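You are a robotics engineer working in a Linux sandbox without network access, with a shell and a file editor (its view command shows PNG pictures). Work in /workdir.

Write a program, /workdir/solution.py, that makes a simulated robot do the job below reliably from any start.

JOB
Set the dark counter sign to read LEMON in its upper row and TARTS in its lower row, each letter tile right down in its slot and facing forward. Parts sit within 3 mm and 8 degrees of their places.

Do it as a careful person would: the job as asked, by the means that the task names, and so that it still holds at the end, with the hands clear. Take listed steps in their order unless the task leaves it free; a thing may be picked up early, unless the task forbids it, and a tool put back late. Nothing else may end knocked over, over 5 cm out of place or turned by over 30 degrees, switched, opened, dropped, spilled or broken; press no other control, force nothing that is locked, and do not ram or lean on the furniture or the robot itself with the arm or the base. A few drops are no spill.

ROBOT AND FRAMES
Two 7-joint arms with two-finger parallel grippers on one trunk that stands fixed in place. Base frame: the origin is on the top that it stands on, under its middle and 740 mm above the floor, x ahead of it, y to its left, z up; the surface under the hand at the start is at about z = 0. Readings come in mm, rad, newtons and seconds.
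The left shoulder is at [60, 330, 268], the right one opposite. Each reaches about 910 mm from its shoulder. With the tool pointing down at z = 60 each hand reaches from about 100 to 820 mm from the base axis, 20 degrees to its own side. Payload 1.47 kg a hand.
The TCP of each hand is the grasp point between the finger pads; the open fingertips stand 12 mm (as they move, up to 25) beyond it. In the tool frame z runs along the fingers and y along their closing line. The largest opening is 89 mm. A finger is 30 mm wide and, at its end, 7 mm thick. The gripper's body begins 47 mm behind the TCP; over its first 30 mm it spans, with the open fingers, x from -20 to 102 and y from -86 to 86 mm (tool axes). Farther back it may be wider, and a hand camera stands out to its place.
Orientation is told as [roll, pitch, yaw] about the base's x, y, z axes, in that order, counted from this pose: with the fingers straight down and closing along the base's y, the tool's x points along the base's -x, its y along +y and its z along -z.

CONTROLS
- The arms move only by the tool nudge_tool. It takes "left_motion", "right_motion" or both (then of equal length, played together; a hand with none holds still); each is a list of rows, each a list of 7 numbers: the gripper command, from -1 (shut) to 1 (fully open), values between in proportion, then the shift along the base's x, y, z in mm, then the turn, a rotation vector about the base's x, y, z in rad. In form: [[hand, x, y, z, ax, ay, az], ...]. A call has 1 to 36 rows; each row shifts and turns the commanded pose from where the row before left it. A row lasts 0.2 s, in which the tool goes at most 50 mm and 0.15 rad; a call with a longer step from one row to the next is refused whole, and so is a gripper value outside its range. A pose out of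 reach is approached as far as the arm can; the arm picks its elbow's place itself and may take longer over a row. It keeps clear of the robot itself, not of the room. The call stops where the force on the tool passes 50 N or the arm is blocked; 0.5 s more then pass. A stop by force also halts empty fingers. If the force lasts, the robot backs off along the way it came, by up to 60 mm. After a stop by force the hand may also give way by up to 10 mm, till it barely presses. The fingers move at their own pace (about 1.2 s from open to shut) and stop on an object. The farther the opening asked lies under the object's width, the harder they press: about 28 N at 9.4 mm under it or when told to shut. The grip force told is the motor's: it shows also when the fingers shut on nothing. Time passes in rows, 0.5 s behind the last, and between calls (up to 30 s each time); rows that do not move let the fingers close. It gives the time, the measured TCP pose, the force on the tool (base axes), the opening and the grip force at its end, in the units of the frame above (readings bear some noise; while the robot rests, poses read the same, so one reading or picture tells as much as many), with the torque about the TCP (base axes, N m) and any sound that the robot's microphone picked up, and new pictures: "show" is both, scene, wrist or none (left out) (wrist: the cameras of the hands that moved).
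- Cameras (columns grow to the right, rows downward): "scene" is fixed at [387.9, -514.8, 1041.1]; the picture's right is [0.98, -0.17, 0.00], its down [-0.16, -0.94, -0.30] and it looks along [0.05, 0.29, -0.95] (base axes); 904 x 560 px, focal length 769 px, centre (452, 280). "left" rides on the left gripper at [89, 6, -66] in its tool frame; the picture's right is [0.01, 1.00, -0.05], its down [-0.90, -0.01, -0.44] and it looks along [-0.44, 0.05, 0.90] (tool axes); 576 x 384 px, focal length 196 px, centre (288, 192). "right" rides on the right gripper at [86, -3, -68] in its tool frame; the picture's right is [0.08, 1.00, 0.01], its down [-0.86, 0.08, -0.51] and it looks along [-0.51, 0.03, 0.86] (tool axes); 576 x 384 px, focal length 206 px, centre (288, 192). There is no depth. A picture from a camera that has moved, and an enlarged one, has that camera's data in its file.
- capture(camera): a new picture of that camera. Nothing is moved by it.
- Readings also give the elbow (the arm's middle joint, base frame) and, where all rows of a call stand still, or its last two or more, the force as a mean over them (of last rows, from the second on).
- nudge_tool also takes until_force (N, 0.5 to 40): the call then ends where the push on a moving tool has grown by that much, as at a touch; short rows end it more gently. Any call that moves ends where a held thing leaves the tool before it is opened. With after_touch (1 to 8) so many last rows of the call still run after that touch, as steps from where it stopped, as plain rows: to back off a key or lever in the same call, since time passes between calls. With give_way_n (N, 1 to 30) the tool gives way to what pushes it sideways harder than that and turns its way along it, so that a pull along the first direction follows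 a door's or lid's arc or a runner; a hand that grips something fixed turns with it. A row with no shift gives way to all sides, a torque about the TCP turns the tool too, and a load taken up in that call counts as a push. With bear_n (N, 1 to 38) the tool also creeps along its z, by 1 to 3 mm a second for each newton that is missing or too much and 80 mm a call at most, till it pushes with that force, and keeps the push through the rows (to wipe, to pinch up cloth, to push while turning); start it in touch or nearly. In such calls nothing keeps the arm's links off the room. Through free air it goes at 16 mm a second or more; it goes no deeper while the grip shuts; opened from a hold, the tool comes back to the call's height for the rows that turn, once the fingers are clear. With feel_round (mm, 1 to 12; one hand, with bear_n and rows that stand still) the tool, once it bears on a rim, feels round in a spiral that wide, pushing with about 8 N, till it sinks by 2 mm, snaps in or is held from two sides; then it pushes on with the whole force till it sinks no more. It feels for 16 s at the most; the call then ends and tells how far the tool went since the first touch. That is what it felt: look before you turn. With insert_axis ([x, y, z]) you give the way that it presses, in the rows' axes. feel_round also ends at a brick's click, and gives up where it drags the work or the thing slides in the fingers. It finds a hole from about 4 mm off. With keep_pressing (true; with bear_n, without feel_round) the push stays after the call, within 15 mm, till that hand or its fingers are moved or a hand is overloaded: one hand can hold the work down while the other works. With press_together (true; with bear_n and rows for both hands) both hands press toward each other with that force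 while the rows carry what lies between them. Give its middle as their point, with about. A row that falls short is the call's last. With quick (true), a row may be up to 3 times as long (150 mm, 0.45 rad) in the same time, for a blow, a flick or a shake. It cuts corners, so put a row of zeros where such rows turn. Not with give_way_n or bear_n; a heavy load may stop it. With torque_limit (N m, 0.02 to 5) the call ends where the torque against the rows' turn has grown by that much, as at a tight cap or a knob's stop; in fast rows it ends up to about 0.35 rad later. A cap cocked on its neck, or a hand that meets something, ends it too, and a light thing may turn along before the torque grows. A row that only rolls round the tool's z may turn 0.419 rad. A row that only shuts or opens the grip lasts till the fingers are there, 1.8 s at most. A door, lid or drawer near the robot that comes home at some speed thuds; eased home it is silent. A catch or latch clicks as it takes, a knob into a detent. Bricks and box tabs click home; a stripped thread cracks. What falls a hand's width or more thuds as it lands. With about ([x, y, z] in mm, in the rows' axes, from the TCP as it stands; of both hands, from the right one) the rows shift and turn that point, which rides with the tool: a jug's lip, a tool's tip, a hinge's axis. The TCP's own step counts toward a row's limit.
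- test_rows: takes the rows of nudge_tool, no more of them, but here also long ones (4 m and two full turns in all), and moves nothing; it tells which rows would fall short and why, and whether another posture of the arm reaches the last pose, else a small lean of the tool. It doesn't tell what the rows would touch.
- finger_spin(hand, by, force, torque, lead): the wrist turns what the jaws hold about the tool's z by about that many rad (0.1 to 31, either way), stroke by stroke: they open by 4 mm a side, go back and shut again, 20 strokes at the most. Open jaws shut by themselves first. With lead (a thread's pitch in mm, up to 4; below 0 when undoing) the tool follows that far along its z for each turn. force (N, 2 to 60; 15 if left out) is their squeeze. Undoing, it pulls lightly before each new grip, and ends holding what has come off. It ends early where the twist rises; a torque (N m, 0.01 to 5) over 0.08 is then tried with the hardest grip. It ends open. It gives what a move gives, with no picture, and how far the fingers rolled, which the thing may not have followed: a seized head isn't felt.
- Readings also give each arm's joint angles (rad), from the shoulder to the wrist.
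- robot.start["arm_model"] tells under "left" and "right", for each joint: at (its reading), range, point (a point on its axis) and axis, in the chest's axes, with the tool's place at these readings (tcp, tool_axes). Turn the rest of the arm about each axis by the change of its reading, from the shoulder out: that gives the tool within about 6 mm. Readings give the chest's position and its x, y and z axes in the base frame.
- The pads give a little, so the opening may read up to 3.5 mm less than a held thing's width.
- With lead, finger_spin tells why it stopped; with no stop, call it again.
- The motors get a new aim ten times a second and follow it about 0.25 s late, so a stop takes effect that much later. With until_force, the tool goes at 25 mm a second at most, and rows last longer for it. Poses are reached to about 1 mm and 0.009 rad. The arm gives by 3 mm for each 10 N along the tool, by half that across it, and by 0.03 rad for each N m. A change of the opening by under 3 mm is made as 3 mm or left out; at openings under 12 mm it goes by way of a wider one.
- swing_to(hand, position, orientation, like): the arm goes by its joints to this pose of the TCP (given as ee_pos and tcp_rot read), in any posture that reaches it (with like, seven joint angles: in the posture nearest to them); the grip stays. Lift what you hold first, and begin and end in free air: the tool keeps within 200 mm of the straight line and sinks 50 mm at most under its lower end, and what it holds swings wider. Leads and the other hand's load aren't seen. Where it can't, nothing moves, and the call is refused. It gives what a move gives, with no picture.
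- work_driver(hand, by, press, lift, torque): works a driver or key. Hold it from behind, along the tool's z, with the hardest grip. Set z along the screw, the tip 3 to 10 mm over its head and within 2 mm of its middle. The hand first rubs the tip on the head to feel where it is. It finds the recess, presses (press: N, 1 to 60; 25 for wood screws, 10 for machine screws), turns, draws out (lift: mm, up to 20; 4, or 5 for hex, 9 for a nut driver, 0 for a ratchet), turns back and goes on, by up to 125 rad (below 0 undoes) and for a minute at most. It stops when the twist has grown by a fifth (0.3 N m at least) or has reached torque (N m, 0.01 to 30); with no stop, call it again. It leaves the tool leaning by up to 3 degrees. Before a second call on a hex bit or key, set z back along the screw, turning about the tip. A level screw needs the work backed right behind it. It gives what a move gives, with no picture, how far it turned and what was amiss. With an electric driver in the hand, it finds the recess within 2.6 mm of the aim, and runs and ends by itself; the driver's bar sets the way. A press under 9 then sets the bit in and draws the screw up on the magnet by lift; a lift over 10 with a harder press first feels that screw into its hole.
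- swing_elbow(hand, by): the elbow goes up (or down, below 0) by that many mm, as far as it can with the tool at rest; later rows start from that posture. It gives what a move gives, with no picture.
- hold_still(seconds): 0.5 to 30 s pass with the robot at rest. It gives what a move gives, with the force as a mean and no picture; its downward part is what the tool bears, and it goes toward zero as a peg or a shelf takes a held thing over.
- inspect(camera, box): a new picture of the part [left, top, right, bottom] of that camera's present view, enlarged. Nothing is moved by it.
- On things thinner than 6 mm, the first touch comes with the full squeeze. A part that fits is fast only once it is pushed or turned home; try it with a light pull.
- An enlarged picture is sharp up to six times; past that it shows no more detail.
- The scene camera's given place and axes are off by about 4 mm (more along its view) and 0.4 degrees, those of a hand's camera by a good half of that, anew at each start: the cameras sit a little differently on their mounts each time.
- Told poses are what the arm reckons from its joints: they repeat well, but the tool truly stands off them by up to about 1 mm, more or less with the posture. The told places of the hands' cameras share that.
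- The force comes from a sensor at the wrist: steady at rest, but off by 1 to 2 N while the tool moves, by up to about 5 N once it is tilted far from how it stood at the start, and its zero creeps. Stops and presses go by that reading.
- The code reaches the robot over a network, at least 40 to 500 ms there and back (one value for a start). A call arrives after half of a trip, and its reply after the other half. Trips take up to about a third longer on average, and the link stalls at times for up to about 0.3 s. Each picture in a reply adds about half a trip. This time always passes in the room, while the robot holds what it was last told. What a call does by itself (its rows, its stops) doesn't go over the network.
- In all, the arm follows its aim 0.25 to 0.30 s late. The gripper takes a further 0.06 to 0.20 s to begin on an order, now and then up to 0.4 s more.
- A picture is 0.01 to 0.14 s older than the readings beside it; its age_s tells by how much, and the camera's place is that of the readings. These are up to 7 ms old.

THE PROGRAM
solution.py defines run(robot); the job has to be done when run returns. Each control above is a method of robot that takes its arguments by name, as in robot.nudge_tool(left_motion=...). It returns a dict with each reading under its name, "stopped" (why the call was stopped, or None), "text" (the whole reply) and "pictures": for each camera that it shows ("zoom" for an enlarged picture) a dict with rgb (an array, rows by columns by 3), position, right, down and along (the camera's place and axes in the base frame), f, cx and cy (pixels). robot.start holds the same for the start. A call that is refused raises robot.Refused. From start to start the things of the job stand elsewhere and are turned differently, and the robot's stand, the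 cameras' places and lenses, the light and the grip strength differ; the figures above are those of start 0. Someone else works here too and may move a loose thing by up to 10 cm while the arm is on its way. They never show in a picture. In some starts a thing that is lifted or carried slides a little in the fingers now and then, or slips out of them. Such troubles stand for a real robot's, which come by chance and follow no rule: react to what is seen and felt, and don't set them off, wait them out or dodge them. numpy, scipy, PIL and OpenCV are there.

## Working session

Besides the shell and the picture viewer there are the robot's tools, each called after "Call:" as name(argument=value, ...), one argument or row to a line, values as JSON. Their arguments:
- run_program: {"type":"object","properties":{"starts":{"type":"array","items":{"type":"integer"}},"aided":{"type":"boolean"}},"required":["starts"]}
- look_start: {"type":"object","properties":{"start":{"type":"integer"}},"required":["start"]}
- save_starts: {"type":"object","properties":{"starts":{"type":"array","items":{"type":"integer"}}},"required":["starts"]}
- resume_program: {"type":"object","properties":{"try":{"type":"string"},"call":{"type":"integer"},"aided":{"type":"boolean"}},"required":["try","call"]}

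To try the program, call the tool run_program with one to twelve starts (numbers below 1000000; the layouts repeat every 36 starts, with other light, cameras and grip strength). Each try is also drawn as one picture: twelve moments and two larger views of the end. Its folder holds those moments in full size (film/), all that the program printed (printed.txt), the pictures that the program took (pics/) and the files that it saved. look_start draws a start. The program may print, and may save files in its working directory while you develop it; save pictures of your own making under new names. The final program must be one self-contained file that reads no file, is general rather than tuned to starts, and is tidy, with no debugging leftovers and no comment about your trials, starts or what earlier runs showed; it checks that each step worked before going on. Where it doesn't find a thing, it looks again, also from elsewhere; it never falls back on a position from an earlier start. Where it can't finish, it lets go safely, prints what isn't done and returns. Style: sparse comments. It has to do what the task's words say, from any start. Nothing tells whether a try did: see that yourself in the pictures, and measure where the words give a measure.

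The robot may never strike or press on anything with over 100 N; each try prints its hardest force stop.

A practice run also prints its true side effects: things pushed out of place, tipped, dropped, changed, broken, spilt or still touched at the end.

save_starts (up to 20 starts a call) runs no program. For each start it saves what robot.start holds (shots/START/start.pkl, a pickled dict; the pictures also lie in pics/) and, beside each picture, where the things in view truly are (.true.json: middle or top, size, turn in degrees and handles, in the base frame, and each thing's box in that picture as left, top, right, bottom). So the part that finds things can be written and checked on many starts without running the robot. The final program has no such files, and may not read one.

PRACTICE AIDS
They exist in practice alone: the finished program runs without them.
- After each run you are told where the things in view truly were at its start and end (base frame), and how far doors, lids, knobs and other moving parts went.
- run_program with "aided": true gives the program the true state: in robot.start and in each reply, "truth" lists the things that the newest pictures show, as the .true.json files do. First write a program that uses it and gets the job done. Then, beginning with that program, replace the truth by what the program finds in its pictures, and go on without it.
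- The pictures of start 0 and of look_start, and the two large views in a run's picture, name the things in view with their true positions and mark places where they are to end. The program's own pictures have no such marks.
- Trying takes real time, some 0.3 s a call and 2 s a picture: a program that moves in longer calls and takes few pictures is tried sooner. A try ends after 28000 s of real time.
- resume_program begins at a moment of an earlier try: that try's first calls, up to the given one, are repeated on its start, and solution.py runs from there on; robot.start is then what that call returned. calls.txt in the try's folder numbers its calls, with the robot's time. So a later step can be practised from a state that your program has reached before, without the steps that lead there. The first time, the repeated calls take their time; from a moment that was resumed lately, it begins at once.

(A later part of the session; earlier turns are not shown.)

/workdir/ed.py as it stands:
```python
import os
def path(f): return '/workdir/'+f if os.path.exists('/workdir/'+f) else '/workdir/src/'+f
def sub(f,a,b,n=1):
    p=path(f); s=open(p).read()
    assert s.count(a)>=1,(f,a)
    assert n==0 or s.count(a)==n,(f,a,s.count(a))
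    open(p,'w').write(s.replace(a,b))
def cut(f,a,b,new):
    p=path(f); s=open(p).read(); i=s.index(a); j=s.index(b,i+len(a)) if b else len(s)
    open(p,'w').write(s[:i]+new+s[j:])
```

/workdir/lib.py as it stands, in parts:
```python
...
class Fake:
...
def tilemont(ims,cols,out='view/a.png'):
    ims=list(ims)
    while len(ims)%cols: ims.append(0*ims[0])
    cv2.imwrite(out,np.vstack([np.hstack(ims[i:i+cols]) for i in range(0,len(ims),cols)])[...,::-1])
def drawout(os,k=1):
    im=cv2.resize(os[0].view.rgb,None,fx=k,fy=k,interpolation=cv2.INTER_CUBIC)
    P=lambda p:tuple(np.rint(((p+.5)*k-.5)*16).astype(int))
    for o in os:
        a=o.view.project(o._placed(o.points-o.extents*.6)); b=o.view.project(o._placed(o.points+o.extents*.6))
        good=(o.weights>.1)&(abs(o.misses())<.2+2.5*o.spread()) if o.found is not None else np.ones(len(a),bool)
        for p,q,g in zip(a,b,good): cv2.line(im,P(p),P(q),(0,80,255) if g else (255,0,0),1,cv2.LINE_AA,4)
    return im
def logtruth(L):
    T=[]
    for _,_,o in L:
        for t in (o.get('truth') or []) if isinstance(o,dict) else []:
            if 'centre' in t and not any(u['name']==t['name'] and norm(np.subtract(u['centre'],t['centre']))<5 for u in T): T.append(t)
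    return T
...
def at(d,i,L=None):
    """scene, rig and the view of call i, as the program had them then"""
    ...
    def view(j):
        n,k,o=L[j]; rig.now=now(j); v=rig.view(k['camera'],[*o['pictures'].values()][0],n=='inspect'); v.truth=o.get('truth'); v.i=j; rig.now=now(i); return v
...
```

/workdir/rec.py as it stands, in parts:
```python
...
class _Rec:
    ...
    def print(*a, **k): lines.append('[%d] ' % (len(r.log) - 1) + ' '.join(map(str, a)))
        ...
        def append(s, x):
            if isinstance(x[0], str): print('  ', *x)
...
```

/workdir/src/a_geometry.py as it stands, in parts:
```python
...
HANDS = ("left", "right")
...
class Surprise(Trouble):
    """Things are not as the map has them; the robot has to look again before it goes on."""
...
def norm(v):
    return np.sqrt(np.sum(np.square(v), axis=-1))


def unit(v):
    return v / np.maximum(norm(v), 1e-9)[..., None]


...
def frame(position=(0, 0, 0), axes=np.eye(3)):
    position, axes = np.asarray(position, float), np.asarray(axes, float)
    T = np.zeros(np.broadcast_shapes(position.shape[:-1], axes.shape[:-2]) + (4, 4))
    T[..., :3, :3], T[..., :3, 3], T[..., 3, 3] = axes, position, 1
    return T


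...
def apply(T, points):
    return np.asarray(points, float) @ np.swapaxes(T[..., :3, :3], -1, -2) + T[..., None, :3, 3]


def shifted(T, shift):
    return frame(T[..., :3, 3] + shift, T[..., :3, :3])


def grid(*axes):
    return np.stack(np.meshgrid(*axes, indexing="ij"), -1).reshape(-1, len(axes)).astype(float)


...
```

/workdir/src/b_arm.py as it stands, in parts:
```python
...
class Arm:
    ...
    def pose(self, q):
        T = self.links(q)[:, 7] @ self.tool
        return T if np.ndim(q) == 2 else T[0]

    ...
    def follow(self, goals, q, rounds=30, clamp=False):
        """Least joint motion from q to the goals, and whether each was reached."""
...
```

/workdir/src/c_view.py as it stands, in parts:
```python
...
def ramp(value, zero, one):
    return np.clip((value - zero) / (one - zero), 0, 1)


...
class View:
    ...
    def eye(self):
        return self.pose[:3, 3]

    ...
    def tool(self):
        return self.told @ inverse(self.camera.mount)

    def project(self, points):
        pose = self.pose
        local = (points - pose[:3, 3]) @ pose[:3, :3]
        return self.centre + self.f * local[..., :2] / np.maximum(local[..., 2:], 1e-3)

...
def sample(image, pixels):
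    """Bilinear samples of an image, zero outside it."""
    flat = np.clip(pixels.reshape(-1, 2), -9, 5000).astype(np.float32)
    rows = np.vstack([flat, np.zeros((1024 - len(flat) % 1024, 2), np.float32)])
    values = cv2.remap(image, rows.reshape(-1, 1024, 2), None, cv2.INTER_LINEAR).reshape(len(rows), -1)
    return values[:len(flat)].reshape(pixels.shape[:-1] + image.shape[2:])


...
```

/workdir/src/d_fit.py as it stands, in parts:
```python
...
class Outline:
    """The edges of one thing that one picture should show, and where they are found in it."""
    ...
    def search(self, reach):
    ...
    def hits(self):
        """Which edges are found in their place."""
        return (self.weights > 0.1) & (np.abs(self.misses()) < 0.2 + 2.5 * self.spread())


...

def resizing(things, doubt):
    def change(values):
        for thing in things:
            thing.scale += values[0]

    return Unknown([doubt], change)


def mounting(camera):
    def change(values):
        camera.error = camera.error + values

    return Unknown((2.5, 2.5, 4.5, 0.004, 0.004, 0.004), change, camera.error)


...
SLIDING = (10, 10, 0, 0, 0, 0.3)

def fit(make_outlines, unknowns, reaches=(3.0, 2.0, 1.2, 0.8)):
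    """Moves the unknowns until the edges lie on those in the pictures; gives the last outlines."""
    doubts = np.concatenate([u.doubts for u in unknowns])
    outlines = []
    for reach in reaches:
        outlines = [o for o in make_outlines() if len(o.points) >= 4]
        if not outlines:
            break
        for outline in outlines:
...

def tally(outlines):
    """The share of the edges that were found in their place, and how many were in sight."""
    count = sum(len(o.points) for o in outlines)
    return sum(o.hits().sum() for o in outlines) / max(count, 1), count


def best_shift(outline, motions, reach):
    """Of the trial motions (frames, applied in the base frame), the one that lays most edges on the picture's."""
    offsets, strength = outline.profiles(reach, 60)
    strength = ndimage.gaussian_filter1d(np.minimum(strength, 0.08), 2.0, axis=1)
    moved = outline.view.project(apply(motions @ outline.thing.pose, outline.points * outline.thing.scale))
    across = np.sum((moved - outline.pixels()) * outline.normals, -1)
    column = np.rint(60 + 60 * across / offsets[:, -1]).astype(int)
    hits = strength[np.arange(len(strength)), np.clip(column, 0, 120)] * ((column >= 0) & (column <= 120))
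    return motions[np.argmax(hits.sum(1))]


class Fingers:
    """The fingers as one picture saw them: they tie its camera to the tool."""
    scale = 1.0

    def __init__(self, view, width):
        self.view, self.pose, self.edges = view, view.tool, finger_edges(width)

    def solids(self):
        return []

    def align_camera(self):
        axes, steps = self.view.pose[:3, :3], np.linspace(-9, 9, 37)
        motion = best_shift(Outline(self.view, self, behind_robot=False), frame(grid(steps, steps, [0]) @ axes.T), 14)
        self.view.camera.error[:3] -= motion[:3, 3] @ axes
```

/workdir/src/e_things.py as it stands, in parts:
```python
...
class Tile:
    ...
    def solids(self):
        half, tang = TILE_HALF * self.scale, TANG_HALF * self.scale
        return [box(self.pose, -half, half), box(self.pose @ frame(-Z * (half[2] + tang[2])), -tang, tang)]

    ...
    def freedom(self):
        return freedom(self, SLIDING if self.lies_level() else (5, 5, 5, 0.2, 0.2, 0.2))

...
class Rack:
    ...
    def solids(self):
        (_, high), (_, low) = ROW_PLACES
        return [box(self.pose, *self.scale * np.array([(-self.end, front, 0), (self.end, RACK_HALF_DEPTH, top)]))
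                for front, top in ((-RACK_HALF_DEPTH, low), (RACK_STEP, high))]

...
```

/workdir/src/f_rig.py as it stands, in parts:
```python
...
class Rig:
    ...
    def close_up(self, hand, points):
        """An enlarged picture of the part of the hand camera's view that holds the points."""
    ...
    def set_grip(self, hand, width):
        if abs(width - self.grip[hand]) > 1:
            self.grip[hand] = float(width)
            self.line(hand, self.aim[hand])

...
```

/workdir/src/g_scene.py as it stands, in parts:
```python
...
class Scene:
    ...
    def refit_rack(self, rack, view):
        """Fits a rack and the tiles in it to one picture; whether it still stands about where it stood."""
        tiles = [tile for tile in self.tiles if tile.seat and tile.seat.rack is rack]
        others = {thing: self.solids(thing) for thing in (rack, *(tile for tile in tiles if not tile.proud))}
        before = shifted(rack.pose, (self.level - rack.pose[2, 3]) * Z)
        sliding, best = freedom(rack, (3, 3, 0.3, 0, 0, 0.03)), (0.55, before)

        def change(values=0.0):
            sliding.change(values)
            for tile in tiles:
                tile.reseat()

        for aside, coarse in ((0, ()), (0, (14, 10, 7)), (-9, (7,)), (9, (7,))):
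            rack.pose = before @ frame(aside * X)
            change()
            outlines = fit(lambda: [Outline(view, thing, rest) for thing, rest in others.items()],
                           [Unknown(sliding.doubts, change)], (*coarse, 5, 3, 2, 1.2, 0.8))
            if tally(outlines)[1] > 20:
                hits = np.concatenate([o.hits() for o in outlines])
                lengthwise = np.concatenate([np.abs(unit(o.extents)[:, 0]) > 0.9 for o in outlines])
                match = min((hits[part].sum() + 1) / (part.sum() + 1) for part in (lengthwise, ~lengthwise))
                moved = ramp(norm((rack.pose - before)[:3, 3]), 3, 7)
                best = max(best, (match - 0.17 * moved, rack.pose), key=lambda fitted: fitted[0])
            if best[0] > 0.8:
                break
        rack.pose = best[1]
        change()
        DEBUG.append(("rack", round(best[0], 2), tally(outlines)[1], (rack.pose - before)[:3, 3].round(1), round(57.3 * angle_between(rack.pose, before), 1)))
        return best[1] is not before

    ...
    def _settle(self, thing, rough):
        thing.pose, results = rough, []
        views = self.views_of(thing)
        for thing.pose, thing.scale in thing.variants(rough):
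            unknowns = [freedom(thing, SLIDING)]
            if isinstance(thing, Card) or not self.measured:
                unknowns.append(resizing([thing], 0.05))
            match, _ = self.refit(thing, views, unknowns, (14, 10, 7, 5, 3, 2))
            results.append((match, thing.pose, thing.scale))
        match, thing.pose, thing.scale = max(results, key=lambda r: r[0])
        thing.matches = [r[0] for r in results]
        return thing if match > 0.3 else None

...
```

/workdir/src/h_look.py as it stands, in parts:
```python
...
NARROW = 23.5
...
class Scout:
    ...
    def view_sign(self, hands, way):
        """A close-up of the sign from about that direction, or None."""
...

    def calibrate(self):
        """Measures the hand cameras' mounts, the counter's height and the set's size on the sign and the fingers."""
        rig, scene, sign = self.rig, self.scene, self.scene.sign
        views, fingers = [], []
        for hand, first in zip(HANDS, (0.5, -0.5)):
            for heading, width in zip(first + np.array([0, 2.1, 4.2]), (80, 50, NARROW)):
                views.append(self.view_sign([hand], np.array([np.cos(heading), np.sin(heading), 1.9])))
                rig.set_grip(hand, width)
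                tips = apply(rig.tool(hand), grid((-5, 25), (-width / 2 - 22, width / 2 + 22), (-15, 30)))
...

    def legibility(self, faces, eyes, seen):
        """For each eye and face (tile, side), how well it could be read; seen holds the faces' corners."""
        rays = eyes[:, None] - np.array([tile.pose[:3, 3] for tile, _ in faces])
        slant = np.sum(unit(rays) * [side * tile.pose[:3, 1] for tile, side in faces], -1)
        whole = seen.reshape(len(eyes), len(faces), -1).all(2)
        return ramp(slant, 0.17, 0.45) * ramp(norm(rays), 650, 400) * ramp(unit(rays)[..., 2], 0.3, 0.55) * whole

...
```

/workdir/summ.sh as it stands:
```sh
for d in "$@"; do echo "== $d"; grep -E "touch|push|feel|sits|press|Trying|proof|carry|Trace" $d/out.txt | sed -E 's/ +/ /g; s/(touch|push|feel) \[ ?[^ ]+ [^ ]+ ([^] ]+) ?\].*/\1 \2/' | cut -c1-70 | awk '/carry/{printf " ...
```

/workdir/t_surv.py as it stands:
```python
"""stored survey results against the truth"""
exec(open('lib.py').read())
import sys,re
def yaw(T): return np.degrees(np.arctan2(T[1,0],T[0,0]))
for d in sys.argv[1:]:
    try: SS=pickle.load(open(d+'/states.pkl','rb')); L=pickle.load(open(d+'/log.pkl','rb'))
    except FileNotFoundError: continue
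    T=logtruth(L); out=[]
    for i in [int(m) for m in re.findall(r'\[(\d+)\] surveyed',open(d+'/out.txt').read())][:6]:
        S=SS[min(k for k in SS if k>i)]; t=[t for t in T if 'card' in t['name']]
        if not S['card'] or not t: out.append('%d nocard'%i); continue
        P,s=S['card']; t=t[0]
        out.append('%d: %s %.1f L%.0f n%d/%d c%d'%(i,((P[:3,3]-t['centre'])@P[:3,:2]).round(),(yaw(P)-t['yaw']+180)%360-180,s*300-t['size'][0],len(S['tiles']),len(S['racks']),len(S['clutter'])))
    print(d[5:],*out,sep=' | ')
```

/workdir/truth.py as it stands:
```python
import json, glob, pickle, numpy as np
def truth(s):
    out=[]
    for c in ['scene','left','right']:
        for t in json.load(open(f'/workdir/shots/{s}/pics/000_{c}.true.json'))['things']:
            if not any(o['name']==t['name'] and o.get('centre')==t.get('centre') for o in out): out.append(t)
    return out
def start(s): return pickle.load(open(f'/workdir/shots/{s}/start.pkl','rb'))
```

```bash
cd /workdir && export OMP_NUM_THREADS=1 OPENBLAS_NUM_THREADS=1 && cat >> lib.py <<'E'
def calib_at(d):
    import re
    i=int(re.search(r'\[(\d+)\] calibrated',open(d+'/out.txt').read())[1]); st,sc,rig,v=at(d,i); L=st.L; views,fingers=[],[]
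    for j in range(i+1):
        if L[j][0]=='inspect':
            v=st.view(j)
            if L[j-1][0]=='nudge_tool': fingers.append(Fingers(v,float(np.clip(L[j-1][2][v.camera.name+'_width'],0,89))))
            else: views.append(v)
    t=[t for t in logtruth(L[:100]) if t['name']=='counter sign'][0]
    return st,sc,rig,views,fingers,t
E
cat > t_a.py <<'E'
exec(open('lib.py').read())
ims=[]
for d in ('runs/024_start7','runs/024_start20','runs/022_start15'):
    st,sc,rig,views,fingers,t=calib_at(d); sign=sc.sign; P0=sign.pose; lev=t['centre'][2]-27.5*t['size'][0]/242
    print(d,P0[:3,3]-t['centre'],lev,t['size'][0]/242,[(v.eye-P0[:3,3]).round() for v in views])
    for dz in (0,-9,-4.5,4.5,9):
        sign.pose=shifted(P0,dz*Z); sign.scale=.96-dz/350
        for c in rig.cameras.values(): c.error=np.zeros(6)
        for v in views: v.error=np.zeros(6)
        for p in fingers[2::3]: p.align_camera()
        U=[freedom(sign,(10,10,5,0,0,.2)),resizing([sign],.04),*(mounting(rig.cameras[h]) for h in HANDS),*map(wobble,views)]
        fo=lambda:[Outline(p.view,p,behind_robot=False) for p in fingers]
        fit(fo,U,(2,1.5,1))
        O=fit(lambda:[Outline(v,sign,sc.solids(sign)) for v in views]+fo(),U,(6,5,4,3,2,1.2,.8,.8))
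        print(dz,np.round([o.hits().mean() for o in O],2),'lev %.1f len %.1f'%(sign.pose[2,3]-lev,sign.scale*242-t['size'][0]),'wob',max(norm(v.error[:3]) for v in views).round(1))
        if dz==0 and len(ims)<12: ims+=[cv2.resize(drawout([o]),None,fx=.75,fy=.75) for o in O[:6]]
tilemont(ims,4)
E
python3 t_a.py
```

```text
runs/024_start7 [ -0.49   2.23 -25.  ] -6.477272727272727 0.9628099173553719 [array([100.,  63., 357.]), array([-142.,   51.,  354.]), array([ -72., -140.,  353.]), array([ 171., -120.,  333.]), array([-14., 129., 332.]), array([-170.,   -6.,  351.])]
0 [0.94 1.   0.66 0.45 0.98 0.98 0.97 1.   1.   0.97 0.97 1.  ] lev 5.3 len -3.9 wob 3.5
-9 [0.93 0.63 1.   0.97 0.57 0.98 1.   1.   1.   0.97 1.   1.  ] lev -3.2 len 1.7 wob 3.5
-4.5 [0.93 1.   0.67 0.95 0.98 0.98 0.97 1.   1.   0.97 1.   1.  ] lev 0.8 len -1.0 wob 2.6
4.5 [0.93 1.   0.66 0.48 0.98 0.98 1.   1.   1.   0.97 0.97 1.  ] lev 5.4 len -3.3 wob 2.9
9 [0.93 1.   0.66 0.47 0.98 0.98 0.97 1.   1.   0.97 0.97 1.  ] lev 5.5 len -3.3 wob 2.9
runs/024_start20 [  4.41  -3.68 -29.  ] -1.6818181818181834 0.9338842975206612 [array([114.,  75., 367.]), array([-92., 160., 364.]), array([  31., -122.,  377.]), array([ 207., -137.,  386.]), array([ -3., 149., 345.]), array([-133.,   33.,  348.])]
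0 [0.97 0.99 0.93 0.78 0.94 0.89 0.97 1.   1.   0.97 1.   1.  ] lev -3.8 len 2.5 wob 2.5
-9 [0.97 0.98 0.94 0.73 0.94 0.89 0.97 1.   1.   0.97 1.   1.  ] lev -6.0 len 3.8 wob 3.6
-4.5 [0.97 0.98 0.93 0.72 0.94 0.9  0.97 1.   1.   0.97 1.   1.  ] lev -6.0 len 3.8 wob 3.7
4.5 [0.97 0.98 0.91 0.94 0.94 0.89 0.97 1.   1.   1.   1.   1.  ] lev 0.2 len -0.1 wob 0.7
9 [0.97 0.99 0.91 0.92 0.94 0.86 0.97 1.   1.   1.   1.   1.  ] lev 0.5 len -0.5 wob 2.3
runs/022_start15 [ -2.76  -2.35 -22.  ] -9.477272727272727 0.9628099173553719 [array([175.,  64., 336.]), array([-101.,  118.,  317.]), array([  65., -113.,  340.]), array([ 129., -125.,  329.]), array([ 51., 143., 375.]), array([ -98., -134.,  362.])]
0 [0.99 0.9  0.99 0.99 0.93 1.   0.94 1.   1.   1.   1.   1.  ] lev 2.1 len -0.7 wob 0.9
-9 [0.99 0.9  0.99 0.99 0.93 0.51 0.94 1.   1.   1.   1.   1.  ] lev -2.5 len 1.7 wob 6.1
-4.5 [0.99 0.91 0.99 0.98 0.93 0.51 0.94 1.   1.   0.97 1.   1.  ] lev -1.8 len 1.4 wob 5.8
4.5 [0.99 0.9  0.99 0.99 0.94 1.   0.94 1.   1.   1.   1.   1.  ] lev 2.1 len -0.7 wob 0.9
9 [0.35 0.9  0.99 0.53 0.95 1.   0.94 1.   1.   0.97 1.   1.  ] lev 6.6 len -3.7 wob 4.4
```

View /workdir/view/a.png

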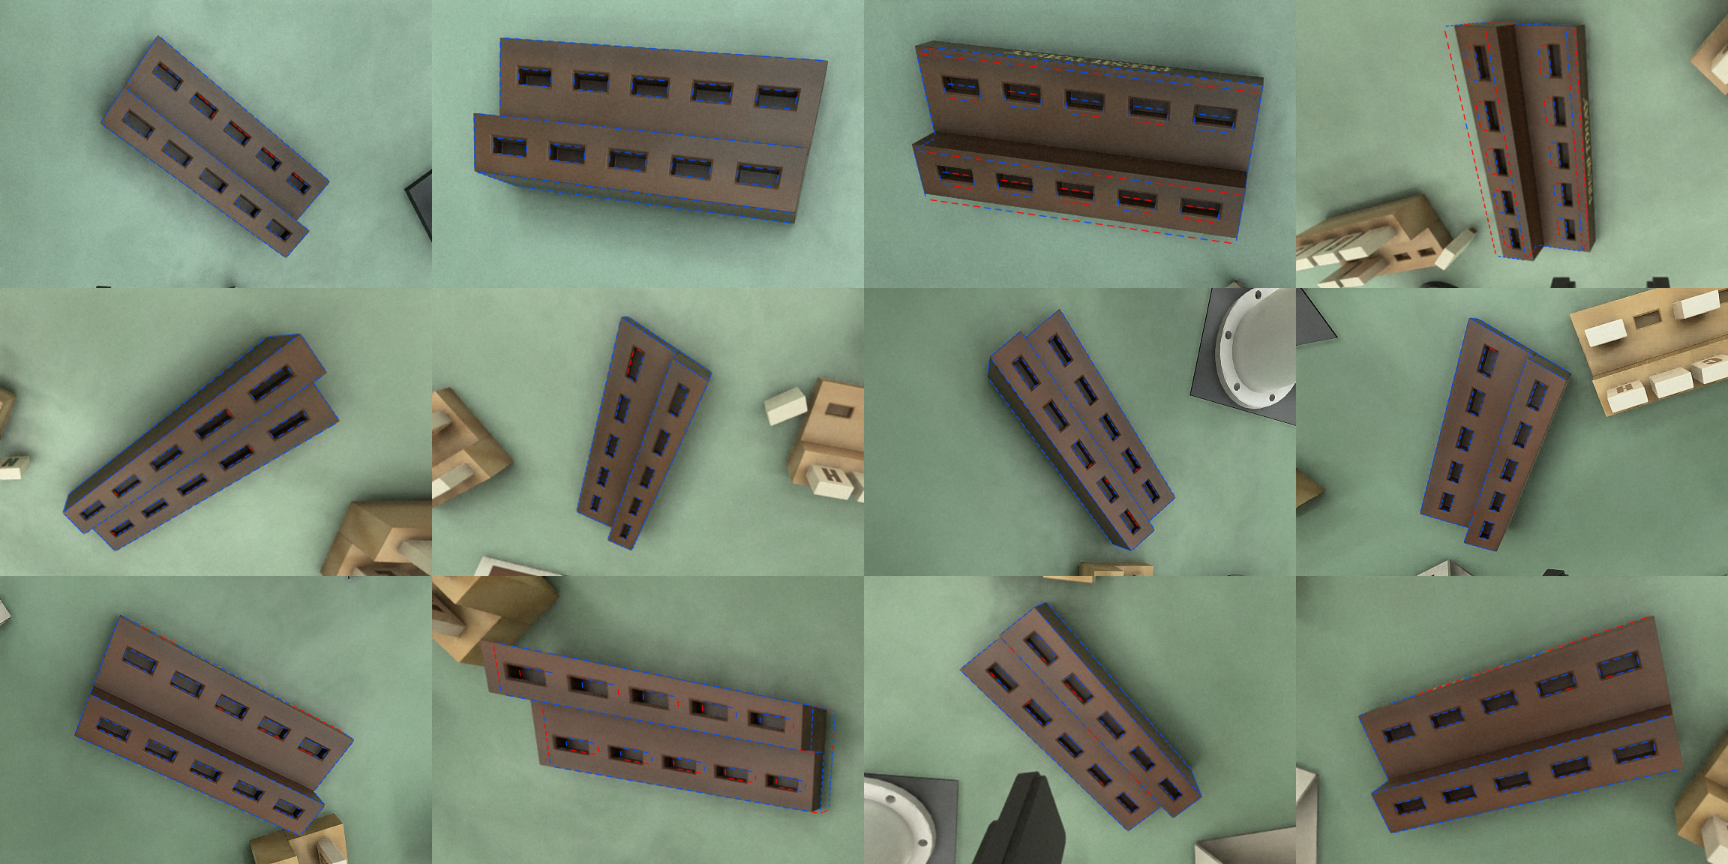

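```bash
cd /workdir && export OMP_NUM_THREADS=1 OPENBLAS_NUM_THREADS=1 && cat > /tmp/e.py <<'E'
from ed import *
cut('d_fit.py','def fit(','def tally','''def solve(outlines, unknowns, reach):
    """One step of the unknowns that lays the edges on their finds; finds beyond the reach count little."""
    doubts = np.concatenate([u.doubts for u in unknowns])
    spread = np.concatenate([o.spread() for o in outlines])
    found = np.concatenate([o.weights for o in outlines]) / spread ** 2
    misses = np.concatenate([o.misses() for o in outlines])
    columns = []
    for unknown in unknowns:
        for step in np.diag(unknown.doubts * 1e-3):
            unknown.change(step)
            columns.append((np.concatenate([o.misses() for o in outlines]) - misses) * 1e3)
            unknown.change(-step)
    J, total = np.array(columns).T, np.concatenate([u.total for u in unknowns]) / doubts
    step = np.zeros(len(doubts))
    for tolerance in np.geomspace(reach, reach / 8, 6):
        weights = found / (1 + np.square((misses + J @ step) / np.hypot(tolerance, 1.5 * spread))) ** 2
        step = -np.linalg.solve((J.T * weights) @ J + np.eye(len(step)), (J.T * weights) @ misses + total)
    parts = np.split(step * doubts, np.cumsum([len(u.doubts) for u in unknowns]))
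    for unknown, part in zip(unknowns, parts):
        unknown.change(part)
        unknown.total += part


def fit(make_outlines, unknowns, reaches):
    """Moves the unknowns until the edges lie on those in the pictures; gives the last outlines."""
    outlines = []
    for reach in reaches:
        outlines = [o for o in make_outlines() if len(o.points) >= 4]
        if not outlines:
            break
        for outline in outlines:
            outline.search(reach)
        solve(outlines, unknowns, reach)
    return outlines


''')
sub('d_fit.py','def best_shift(','''def rack_match(outlines):
    """The lesser share of hits among a rack's lengthwise edges and among its others."""
    if tally(outlines)[1] <= 20:
        return 0.0
    hits = np.concatenate([o.hits() for o in outlines])
    lengthwise = np.concatenate([np.abs(unit(o.extents)[:, 0]) > 0.9 for o in outlines])
    return min((hits[part].sum() + 1) / (part.sum() + 1) for part in (lengthwise, ~lengthwise))


def best_shift(''')
cut('g_scene.py','            if tally(outlines)[1] > 20:','            if best[0] > 0.8','''            moved = ramp(norm((rack.pose - before)[:3, 3]), 3, 7)
            best = max(best, (rack_match(outlines) - 0.17 * moved, rack.pose), key=lambda fitted: fitted[0])
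''')
cut('h_look.py','    def calibrate(','    def legibility','''    def trace_sign(self, view):
        """The sign's outline as this picture alone has it, or None; the map stays as it is."""
        sign, others = self.scene.sign, self.scene.solids(self.scene.sign)
        pose, scale, best = sign.pose, sign.scale, (0.72, [None])
        for shift in grid((0, -6, 6), (0, -5, 5), [0]):
            outlines = fit(lambda: [Outline(view, sign, others)], [freedom(sign, SLIDING), resizing(sign, 0.04)],
                           (8, 6, 4, 3, 2, 1.2, 0.8))
            best = max(best, (rack_match(outlines), outlines), key=lambda fitted: fitted[0])
            sign.pose, sign.scale = pose, scale
        return best[1][0]

    def calibrate(self):
        """Takes pictures of the sign and the fingers, from which all later measures follow."""
        rig, views, fingers = self.rig, [], []
        for hand, first in zip(HANDS, (0.5, -0.5)):
            for heading, width in zip(first + np.array([0, 2.1, 4.2]), (80, 50, NARROW)):
                views.append(self.view_sign([hand], np.array([np.cos(heading), np.sin(heading), 1.9])))
                rig.set_grip(hand, width)
                tips = apply(rig.tool(hand), grid((-5, 25), (-width / 2 - 22, width / 2 + 22), (-15, 30)))
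                fingers.append(Fingers(rig.close_up(hand, tips), rig.width(hand)))
        if not self.measure([view for view in views if view], fingers):
            for hand in HANDS:
                rig.cameras[hand].error = np.zeros(6)
            self.room_views = [v for v in self.room_views if v.camera.name not in HANDS] + list(map(rig.photo, HANDS))
            raise Surprise("the pictures of the sign do not agree")

    def measure(self, views, fingers):
        """Fits the hand cameras' mounts, the counter's height and the set's size; whether the pictures agree."""
        scene, sign = self.scene, self.scene.sign
        traced = [outline for view in views if (outline := self.trace_sign(view))]
        views = [outline.view for outline in traced]
        for pair in fingers[2::3]:
            pair.align_camera()
        unknowns = [freedom(sign, (10, 10, 8, 0, 0, 0.2)), resizing(sign, 0.04),
                    *(mounting(self.rig.cameras[hand]) for hand in HANDS), *map(wobble, views)]

        def finger_outlines():
            return [Outline(pair.view, pair, behind_robot=False) for pair in fingers]

        traced += fit(finger_outlines, unknowns, (2, 1.5, 1))
        for reach in (30, 10) if views else ():
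            solve(traced, unknowns, reach)
        outlines = fit(lambda: [Outline(v, sign, scene.solids(sign)) for v in views] + finger_outlines(), unknowns,
                       (3, 2, 1.2, 0.8, 0.8))
        agreeing = [rack_match([o]) > 0.72 and norm(o.view.error[:3]) < 2.2 for o in outlines if o.thing is sign]
        print("calibrated", np.round([rack_match([o]) if o.thing is sign else o.hits().mean() for o in outlines], 2), sign.pose[:3, 3].round(1), round(sign.scale * 242, 1), np.round([norm(v.error[:3]) for v in views], 1))
        if len(agreeing) >= 3 and all(agreeing):
            scene.level, scene.scale, scene.measured = sign.pose[2, 3], sign.scale, True
        return scene.measured

''')
sub('h_look.py','''            outlines = fit(lambda: [Outline(view, sign, others)], [freedom''','''            sign.pose = pose @ frame(shift)
            outlines = fit(lambda: [Outline(view, sign, others)], [freedom''')
sub('d_fit.py','''def resizing(things, doubt):
    def change(values):
        for thing in things:
            thing.scale += values[0]
''','''def resizing(thing, doubt):
    def change(values):
        thing.scale += values[0]
''')
sub('g_scene.py','resizing([thing], 0.05)','resizing(thing, 0.05)')
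E
PYTHONPATH=. python3 /tmp/e.py; cat > t_cal2.py <<'E'
exec(open('lib.py').read())
import sys,time,builtins
for d in sys.argv[1:]:
    try: st,sc,rig,views,fingers,t=calib_at(d)
    except FileNotFoundError: continue
    sign=sc.sign; lev=t['centre'][2]-27.5*t['size'][0]/242; sign.scale=.96; sc.measured=False
    for c in rig.cameras.values(): c.error=np.zeros(6)
    out=[]; print=lambda *a:out.extend([a[1][:-6].min(),len(a[4]),a[1][-6:].min(),a[4].max()]); t0=time.time(); ok=st.scout.measure(views,fingers); del print
    print(d[5:],ok,*out,'lev %.1f len %.1f'%(sign.pose[2,3]-lev,sign.scale*242-t['size'][0]),(sign.pose[:2,3]-t['centre'][:2]).round(1),'%.0fs'%(time.time()-t0),flush=True)
E
python3 t_cal2.py runs/02[12]* > o1.txt & python3 t_cal2.py runs/02[34]* > o2.txt; wait; cat o1.txt o2.txt
```

```text
021_start0 True 0.9 6 0.94 0.9 lev 0.3 len -0.2 [1.1 0.3] 3s
021_start1 True 0.96 6 0.94 1.6 lev 0.5 len -0.7 [0.6 0.2] 4s
021_start2 True 0.89 6 0.92 0.8 lev 0.3 len -0.4 [-0.5  0.1] 4s
021_start29 True 0.86 6 0.97 1.0 lev -0.4 len -0.6 [0.2 0.4] 4s
022_start15 True 0.89 6 0.78 1.5 lev 2.6 len -0.5 [-0.3  0.6] 4s
022_start17 True 0.94 6 1.0 1.0 lev 0.3 len -0.3 [-0.3 -0.5] 4s
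022_start18 True 0.87 6 0.97 0.9 lev 0.4 len -0.1 [-0.8  0.4] 3s
022_start21 True 0.95 6 0.94 1.0 lev -0.2 len 0.4 [ 0.8 -0.9] 4s
022_start5 True 0.85 6 0.92 1.3 lev 0.5 len 0.1 [ 0.4 -0.5] 4s
022_start9 True 0.9 6 0.64 0.7 lev -0.1 len 0.2 [-0.6 -0.6] 5s
023_start17 True 0.9 6 0.94 0.7 lev 0.4 len -0.5 [-0.2 -0.4] 3s
023_start18 True 0.93 6 1.0 1.0 lev 0.2 len 0.2 [-0.6  0.6] 4s
023_start4 True 0.93 6 0.97 1.7 lev -1.2 len 0.1 [0.  0.2] 5s
023_start6 True 0.95 6 1.0 1.0 lev 0.0 len -0.5 [ 0.2 -0.2] 5s
023_start9 True 0.89 6 0.97 0.7 lev 0.8 len -0.4 [-0.8 -0.9] 4s
024_start10 True 0.88 6 0.97 1.0 lev 0.8 len -0.8 [0.7 0.6] 4s
024_start11 True 0.84 6 0.94 0.8 lev 0.4 len -0.6 [0.1 0.5] 4s
024_start20 True 0.85 6 0.97 0.6 lev 0.1 len -0.1 [ 0.2 -0.3] 4s
024_start3 True 0.89 6 0.94 1.0 lev -0.1 len -0.0 [1.2 0.6] 5s
024_start7 True 0.87 6 0.97 2.0 lev -2.0 len -0.9 [ 0.1 -0.8] 5s
024_start8 True 0.95 6 0.92 1.7 lev -2.3 len -0.7 [0.7 0.2] 5s
```

```bash
cd /workdir && export OMP_NUM_THREADS=1 OPENBLAS_NUM_THREADS=1 && cat > t_a.py <<'E'
exec(open('lib.py').read())
ims=[]
for d in ('runs/022_start15','runs/024_start8','runs/024_start7','runs/022_start9'):
    st,sc,rig,views,fingers,t=calib_at(d)
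    for fs in (fingers[:3],fingers[3:]):
        cam=fs[0].view.camera; out=[]; best=(0,None)
        for dz in (-10,-5,0,5,10):
            cam.error=np.r_[0,0,dz,0,0,0.]; fs[2].align_camera()
            O=fit(lambda:[Outline(p.view,p,behind_robot=False) for p in fs],[mounting(cam)],(3,2,1.5,1,.8))
            out.append('%.2f %s'%(tally(O)[0],cam.error[:3].round(1)))
            if tally(O)[0]>best[0]: best=tally(O)[0],[cv2.resize(drawout([o]),None,fx=.9,fy=.9) for o in O]
        print(d[5:],cam.name,*out,sep=' | ')
        if len(ims)<6: ims+=best[1]
tilemont(ims,3)
E
python3 t_a.py
```

```text
022_start15 | left | 0.63 [-0.8 -3.8 -8.8] | 0.98 [ 0.7 -0.5 -0. ] | 0.98 [ 0.7 -0.5  0. ] | 0.98 [ 0.7 -0.5 -0. ] | 0.54 [2.5 1.2 7.7]
022_start15 | right | 0.79 [ -6.5  -0.4 -10.2] | 0.86 [-5.3  1.1 -2.9] | 0.68 [-3.5  5.8  0. ] | 0.99 [-3.3  2.4  5. ] | 0.98 [-3.5 -0.5  9.3]
024_start8 | left | 0.35 [  0.2   5.4 -10.8] | 0.99 [ 0.7 -0.8  1. ] | 0.99 [ 0.7 -0.8  1. ] | 0.99 [ 0.7 -0.8  1. ] | 0.41 [-1.7  7.3  5.9]
024_start8 | right | 0.99 [-1.9  3.1 -3.9] | 0.99 [-1.9  3.1 -3.9] | 0.97 [-2.1  0.9  0.3] | 0.96 [-2.  -0.7  3.4] | 0.94 [-2.  -3.2  8.4]
024_start7 | left | 1.00 [-1.7 -0.1 -4.6] | 1.00 [-1.7 -0.1 -4.6] | 1.00 [-1.4 -2.3 -0.2] | 0.99 [-1.1 -5.5  5.2] | 0.99 [-1.1 -8.   9.6]
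024_start7 | right | 0.99 [ 0.   2.3 -4.3] | 0.99 [ 0.   2.3 -4.3] | 0.99 [-0.   2.3 -4.3] | 0.99 [-0.2 -2.6  5. ] | 0.97 [-0.5 -5.   9.1]
022_start9 | left | 0.75 [ 6.  -5.1 -9.5] | 0.69 [ 0.5 -4.5 -1.9] | 1.00 [ 2.2 -3.2  5.4] | 1.00 [ 2.2 -3.1  5.4] | 0.96 [ 2.5 -5.   8. ]
022_start9 | right | 0.72 [ 4.2  1.1 -5.1] | 0.41 [ 0.5  7.8 -6. ] | 0.66 [0.6 4.4 0.2] | 0.99 [0.5 2.1 4.4] | 0.98 [0.5 2.1 4.4]
```

View /workdir/view/a.png

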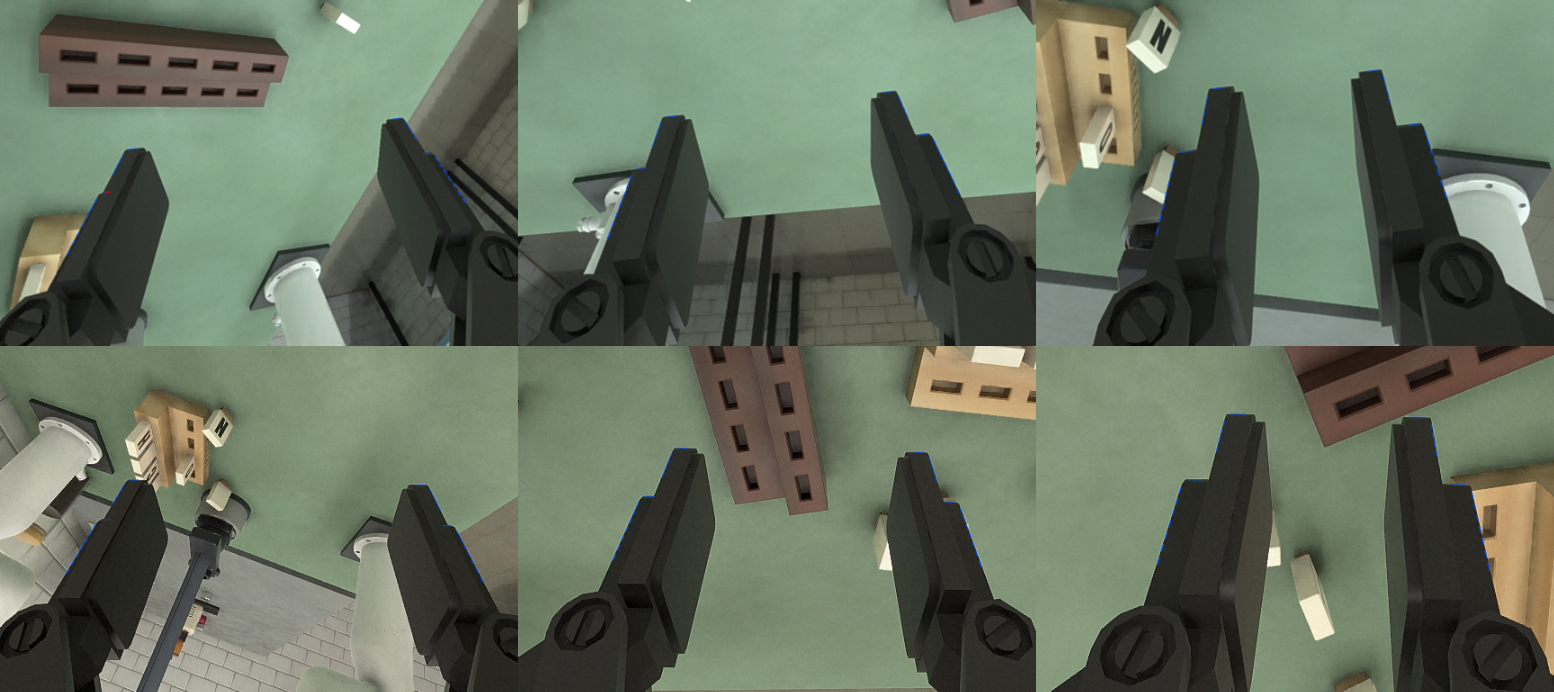

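```bash
cd /workdir && export OMP_NUM_THREADS=1 OPENBLAS_NUM_THREADS=1 && cat > t_a.py <<'E'
exec(open('lib.py').read())
ims=[]
st,sc,rig,views,fingers,t=calib_at('runs/024_start7'); fs=fingers[:3]; cam=fs[0].view.camera
for dz in (-5,5):
    cam.error=np.r_[0,0,dz,0,0,0.]; fs[2].align_camera()
    O=fit(lambda:[Outline(p.view,p,behind_robot=False) for p in fs],[mounting(cam)],(3,2,1.5,1,.8))
    print(cam.error,[(len(o.points),o.hits().sum()) for o in O], [np.abs(o.misses()).max() for o in O]); ims+=[cv2.resize(drawout([o]),None,fx=.9,fy=.9) for o in O]
tilemont(ims,3)
E
python3 t_a.py
```

```text
[-1.75 -0.05 -4.59 -0.    0.    0.  ] [(36, np.int64(36)), (36, np.int64(36)), (36, np.int64(36))] [np.float64(0.5013675554266994), np.float64(0.11123682064508873), np.float64(0.1656847222627957)]
[-1.09 -5.51  5.22  0.   -0.    0.  ] [(36, np.int64(35)), (36, np.int64(36)), (36, np.int64(36))] [np.float64(0.6195973044600545), np.float64(0.24912973965656465), np.float64(0.26305305796306827)]
```

View /workdir/view/a.png

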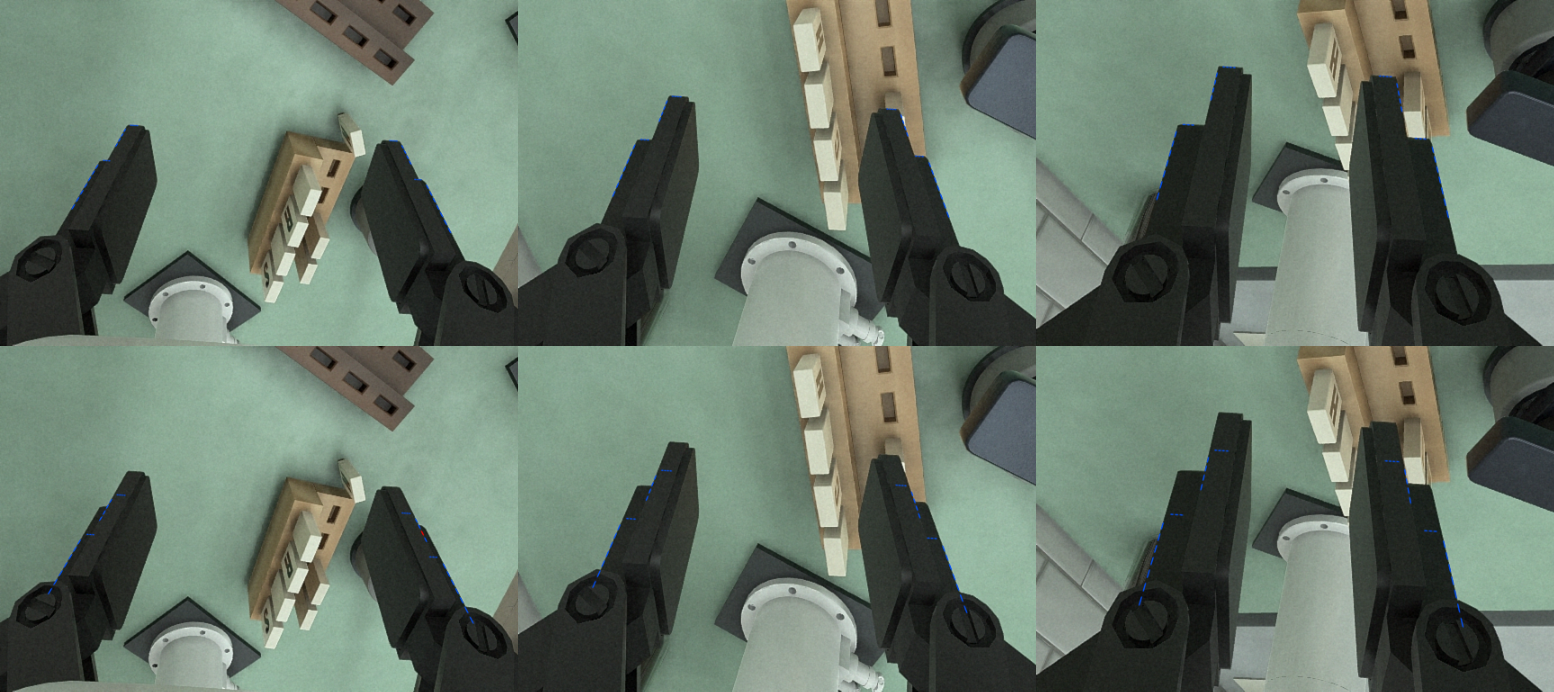

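```bash
cd /workdir && export OMP_NUM_THREADS=1 OPENBLAS_NUM_THREADS=1 && cat > /tmp/e.py <<'E'
from ed import *
cut('d_fit.py','def best_shift(','class Fingers','')
cut('d_fit.py','    def align_camera(',None,'''    def contrast(self, shifts):
        """For each shift in the tool's frame, how well the edges part the dark fingers from what lies behind."""
        inside, outside = (sample(self.view.colours, self.view.project(apply(self.pose, points + shifts[:, None])))
                           for points in self.edges[:, :3] + np.multiply.outer((-1.2, 1.2), self.edges[:, 9:12]))
        return np.clip(outside - inside, 0, 0.8)[..., 2].sum(1)
''')
sub('h_look.py','''        for pair in fingers[2::3]:
            pair.align_camera()
''','''        cameras, shifts = [self.rig.cameras[hand] for hand in HANDS], grid(*[np.arange(-12, 13)] * 3)
        for camera in cameras:
            contrast = sum(pair.contrast(shifts) for pair in fingers if pair.view.camera is camera)
            camera.error[:3] -= shifts[contrast.argmax()] @ camera.mount[:3, :3]
''')
sub('h_look.py','''resizing(sign, 0.04),
                    *(mounting(self.rig.cameras[hand]) for hand in HANDS), *map(wobble, views)]''','''resizing(sign, 0.04),
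                    *map(mounting, cameras), *map(wobble, views)]''')
sub('h_look.py','''                       (3, 2, 1.2, 0.8, 0.8))''','''                       (2, 1.2, 0.8, 0.8))''')
E
PYTHONPATH=. python3 /tmp/e.py; python3 t_cal2.py runs/02[12]* > o1.txt & python3 t_cal2.py runs/02[34]* > o2.txt; wait; cat o1.txt o2.txt; grep -E "press|sits" runs/022_start15/out.txt | tr -s ' \n' ' '
```

```text
021_start0 True 0.9 6 0.94 0.9 lev 0.3 len -0.1 [1.1 0.3] 6s
021_start1 True 0.96 6 0.94 1.6 lev 0.5 len -0.7 [0.6 0.2] 5s
021_start2 True 0.88 6 0.94 0.8 lev 0.3 len -0.4 [-0.5  0.1] 5s
021_start29 True 0.87 6 1.0 0.8 lev -0.4 len -0.6 [0.2 0.4] 6s
022_start15 True 0.89 6 0.94 0.8 lev 2.0 len -0.7 [-0.5  0.8] 6s
022_start17 True 0.93 6 0.97 1.0 lev 0.3 len -0.3 [-0.3 -0.5] 6s
022_start18 True 0.88 6 0.97 0.9 lev 0.5 len -0.1 [-0.8  0.4] 5s
022_start21 True 0.94 6 0.94 1.0 lev -0.2 len 0.5 [ 0.8 -0.9] 4s
022_start5 True 0.85 6 0.92 1.3 lev 0.5 len 0.1 [ 0.4 -0.5] 4s
022_start9 True 0.9 6 1.0 0.7 lev -0.1 len 0.2 [-0.7 -0.6] 6s
023_start17 True 0.9 6 0.94 0.7 lev 0.4 len -0.5 [-0.2 -0.4] 6s
023_start18 True 0.92 6 0.97 0.9 lev 0.2 len 0.2 [-0.6  0.6] 6s
023_start4 True 0.93 6 0.97 0.8 lev 0.2 len 0.2 [ 0.1 -0.2] 6s
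023_start6 True 0.95 6 1.0 1.0 lev 0.0 len -0.5 [ 0.2 -0.2] 6s
023_start9 True 0.86 6 0.97 0.7 lev 0.8 len -0.4 [-0.8 -0.9] 5s
024_start10 True 0.89 6 0.97 1.0 lev 0.8 len -0.8 [0.7 0.6] 6s
024_start11 True 0.84 6 0.94 0.8 lev 0.3 len -0.6 [0.1 0.5] 5s
024_start20 True 0.85 6 0.97 0.6 lev 0.1 len -0.1 [ 0.2 -0.3] 4s
024_start3 True 0.92 6 0.94 1.0 lev -0.1 len -0.0 [1.2 0.6] 6s
024_start7 True 0.85 6 0.97 0.9 lev -0.6 len -0.1 [-0.4 -0.6] 6s
024_start8 True 0.95 6 0.94 0.5 lev -0.2 len -0.9 [0.8 0.2] 6s
[198] sits 3.77 0.5 0.0 [248] press -1.3 [300] press -1.5 [335] sits 3.52 1.0 1.1 [364] sits 3.68 0.5 -0.6 [400] sits 3.52 0.5 0.0 
```

```bash
cd /workdir && sh summ.sh runs/024_start11 runs/024_start8 runs/024_start20 | cut -c1-260; grep -v '\]    ' runs/024_start8/out.txt | grep -v rival| cut -c1-100 | tail -22; python3 t_surv.py runs/024*
```

```text
== runs/024_start11

[95]A touch 8.7 push 4.9 press -0.8
[145]M ! a swing ended early: stopped (right hand): the hel ! the tile has left the fingers
[222]None
[242]None
[263]None
[282]None
[301]None
[320]None
[339]None
[360]None
[379]T touch 8.3 push -0.2 sits 3.76 0.2 2.3
[412]R touch 13.2 push 7.1 press -1.1
[458]T touch 8.2 push 4.4 press -0.7
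[508]S touch 8.4 push 4.2 press -1.1
[560]O touch 7.8 push 6.5 feel 2.3 sits 3.89 2.8 2.3 press -0.7
[617]L touch 9.4 push 1. sits 3.64 1.2 0.6
[652]E touch 8.7 push 0.3 sits 3.74 0.8 0.6
[684]N touch 7.6 push 4.7 press -0.9 ! no tile is found for M ! no tile is found for M ! no tile is found for M ! no tile is found for M ! no tile is found for M ! no tile is found for M ! no tile is found for M ! no tile is found for M
[1243]None ! the fingers did not close squarely on the tile ! no tile is found for M
== runs/024_start8

[121]T touch 9.6 push 0.9 sits 3.81 1.0 0.6
[148]S touch 8.8 push 0.3 sits 3.67 1.0 0.6
[180]A touch 8.4 push 7.6 feel 2.7 press 0.3
[233]R touch 14. push 9.1 feel 6.8 press 6.1 press 6.2 press 0.7
[300]M touch 10.1 push 1. sits 3.72 0.5 1.1
[330]O ! something new stands in the way
[395]None ! a tile is not seen where it should be
[454]L touch 7.7 push -0.7 sits 3.55 0.2 -0.6
[498]E touch 7.9 push 5.2 press -0.2
[548]O touch 8.1 push -0.6 sits 3.22 0.2 0.6
[584]N touch 8.1 push 3.7 press 0.1 ! no tile is found for T
[715]None ! a tile is not seen where it should be
[799]T touch 8.4 push -1.4 sits 3.64 0.5 0.0 proofread LEMONTARST
== runs/024_start20

[107]S ! a move ended early: the arm fell short
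[181]S ! a move ended early: the arm fell short
[238]S ! a move ended early: the arm fell short
[295]S ! a move ended early: the arm fell short
[356]T touch 7.5 push -0.1 sits 3.54 2.5 2.3 press 2.4 press 2.3 press 2.4 press 2.4
[423]T touch 10.6 push 1.9 press 2.4 press 2.5 press 2.3 press 2.3
[477]A touch 9.5 push 2.1 press 2.9 press 2.9 press 2.9 press 2.8 ! a tile does not stand at its height in the sign press 3.1 press 2.8 press 2.8 press 2.9 ! a tile does not stand at its height in the sign press 2.7 press 2.7 press 2.5 press 2.5
[702]R touch 9.3 push 1.2 sits 3.62 1.0 0.6
[733]E touch 8.8 push 1.3 sits 3.55 0.5 -0.6
[763]L touch 9.6 push 7.2 feel 0.9 sits 3.35 4.8 2.3 press 2.0 press 1.8 press 1.9 press 2.1
[821]N touch 8.9 push 0.3 sits 3.84 1.0 1.7
[853]M touch 8.1 push -0.1 sits 3.61 0.8 2.3
[883]O touch 9.1 push 0.9 sits 3.53 1.2 2.9 ! no tile is found for S
[981]S ! a move ended early: the arm fell short ! no tile is found for S ! no tile is found for S ! no tile is found for S
[1053]None ! a stand is not seen where it was press 2.3 press 2.3 press 2.2 press 2.4 press 2.3 press 2.3 press 2.4 press 2.3 press 2.0 press 1.9 press 1.9 press 1.9 press 1.9 press 1.9 press 1.9 press 2.0 ! no tile is found for NS ! no tile is found for LENS 
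[1318]None ! no free way for the arm
[180] carry A [ 551. -187.   71.] right 0.8 [ 0.  0. -1.] [ 285. -168.   42.] 357.1
[233] carry R [141. 149.  71.] right 0.8 [ 0.  0. -1.] [ 313. -143.   42.] 490.9
[300] carry M [ 475. -138.   72.] left 0.2 [ 0.  0. -1.] [ 271. -104.   71.] 646.9
[330] carry O [142.  78.  42.] left 0.6 [ 0.  0. -1.] [313. -65.  71.] 719.8
[332] newcomer 640.0
[332] Trying again: something new stands in the way
[370] surveyed 20 809.1
[395] carry None [519. 358.  13.] left 7.1 [-0.5 -0.9  0. ] [350. 150.   2.] 879.6
[401] Trying again: a tile is not seen where it should be
[438] surveyed 18 988.1
[454] carry L [65. 83. 31.] right 1.5 [ 0.  0. -1.] [ 216. -162.   71.] 1029.5
[498] carry E [213.  20.  42.] right 0.2 [ 0.  0. -1.] [ 247. -131.   72.] 1109.7
[548] carry O [142.  77.  42.] left 1.0 [ 0.  0. -1.] [311. -66.  72.] 1198.0
[584] carry N [212.  90.  72.] left 0.5 [ 0.  0. -1.] [343. -33.  72.] 1251.6
[633] Trying again: no tile is found for T
[684] surveyed 24 1398.0
[715] carry None [465. 417.  13.] right 7.2 [-0.5 -0.9  0. ] [350. 150.   2.] 1473.9
[724] Trying again: a tile is not seen where it should be
[781] surveyed 22 1593.4
[799] carry T [ 525. -301.   29.] right 0.6 [ 0.  0. -1.] [ 350. -104.   42.] 1649.4
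[840] The sign reads LEMON TARTS.
[840] calls 841 pics 277 real 2017 cpu 707 MB 563
024_start10 | 89: [-1.  2.] -0.2 L1 n14/3 c1
024_start11 | 68: [-1.  2.] 0.3 L0 n14/3 c8 | 220: [-1.  2.] 0.3 L0 n14/3 c2 | 793 nocard | 848 nocard | 910 nocard | 967 nocard
024_start20 | 70: [-1.  3.] 0.8 L3 n14/3 c3 | 166: [-0.  5.] 0.7 L3 n14/3 c1 | 233: [1. 3.] 0.4 L1 n14/3 c7 | 288: [-1.  4.] -0.0 L3 n14/3 c2 | 356: [5. 5.] 0.4 L7 n13/3 c2 | 575: [1. 4.] 0.3 L4 n14/3 c2
024_start3 | 57: [-1.  3.] -0.1 L-0 n14/3 c2
024_start7 | 77: [-1. -1.] 0.5 L-4 n14/3 c6 | 304: [ 3. -1.] 0.6 L-2 n14/3 c1 | 356: [-2. -3.] -0.6 L-9 n14/3 c1 | 439: [-13.  -0.] 0.6 L-26 n17/3 c5 | 513: [ 1. -1.] 0.7 L-2 n14/3 c1 | 587: [-1. -2.] 0.6 L-4 n14/3 c3
024_start8 | 79: [0. 2.] -0.2 L-1 n20/3 c8 | 370: [0. 2.] -0.3 L-1 n20/3 c6 | 438: [0. 2.] -0.2 L-0 n18/3 c4 | 684: [0. 2.] -0.2 L-1 n24/3 c4 | 781: [-0.  2.] -0.3 L-1 n22/3 c2
```

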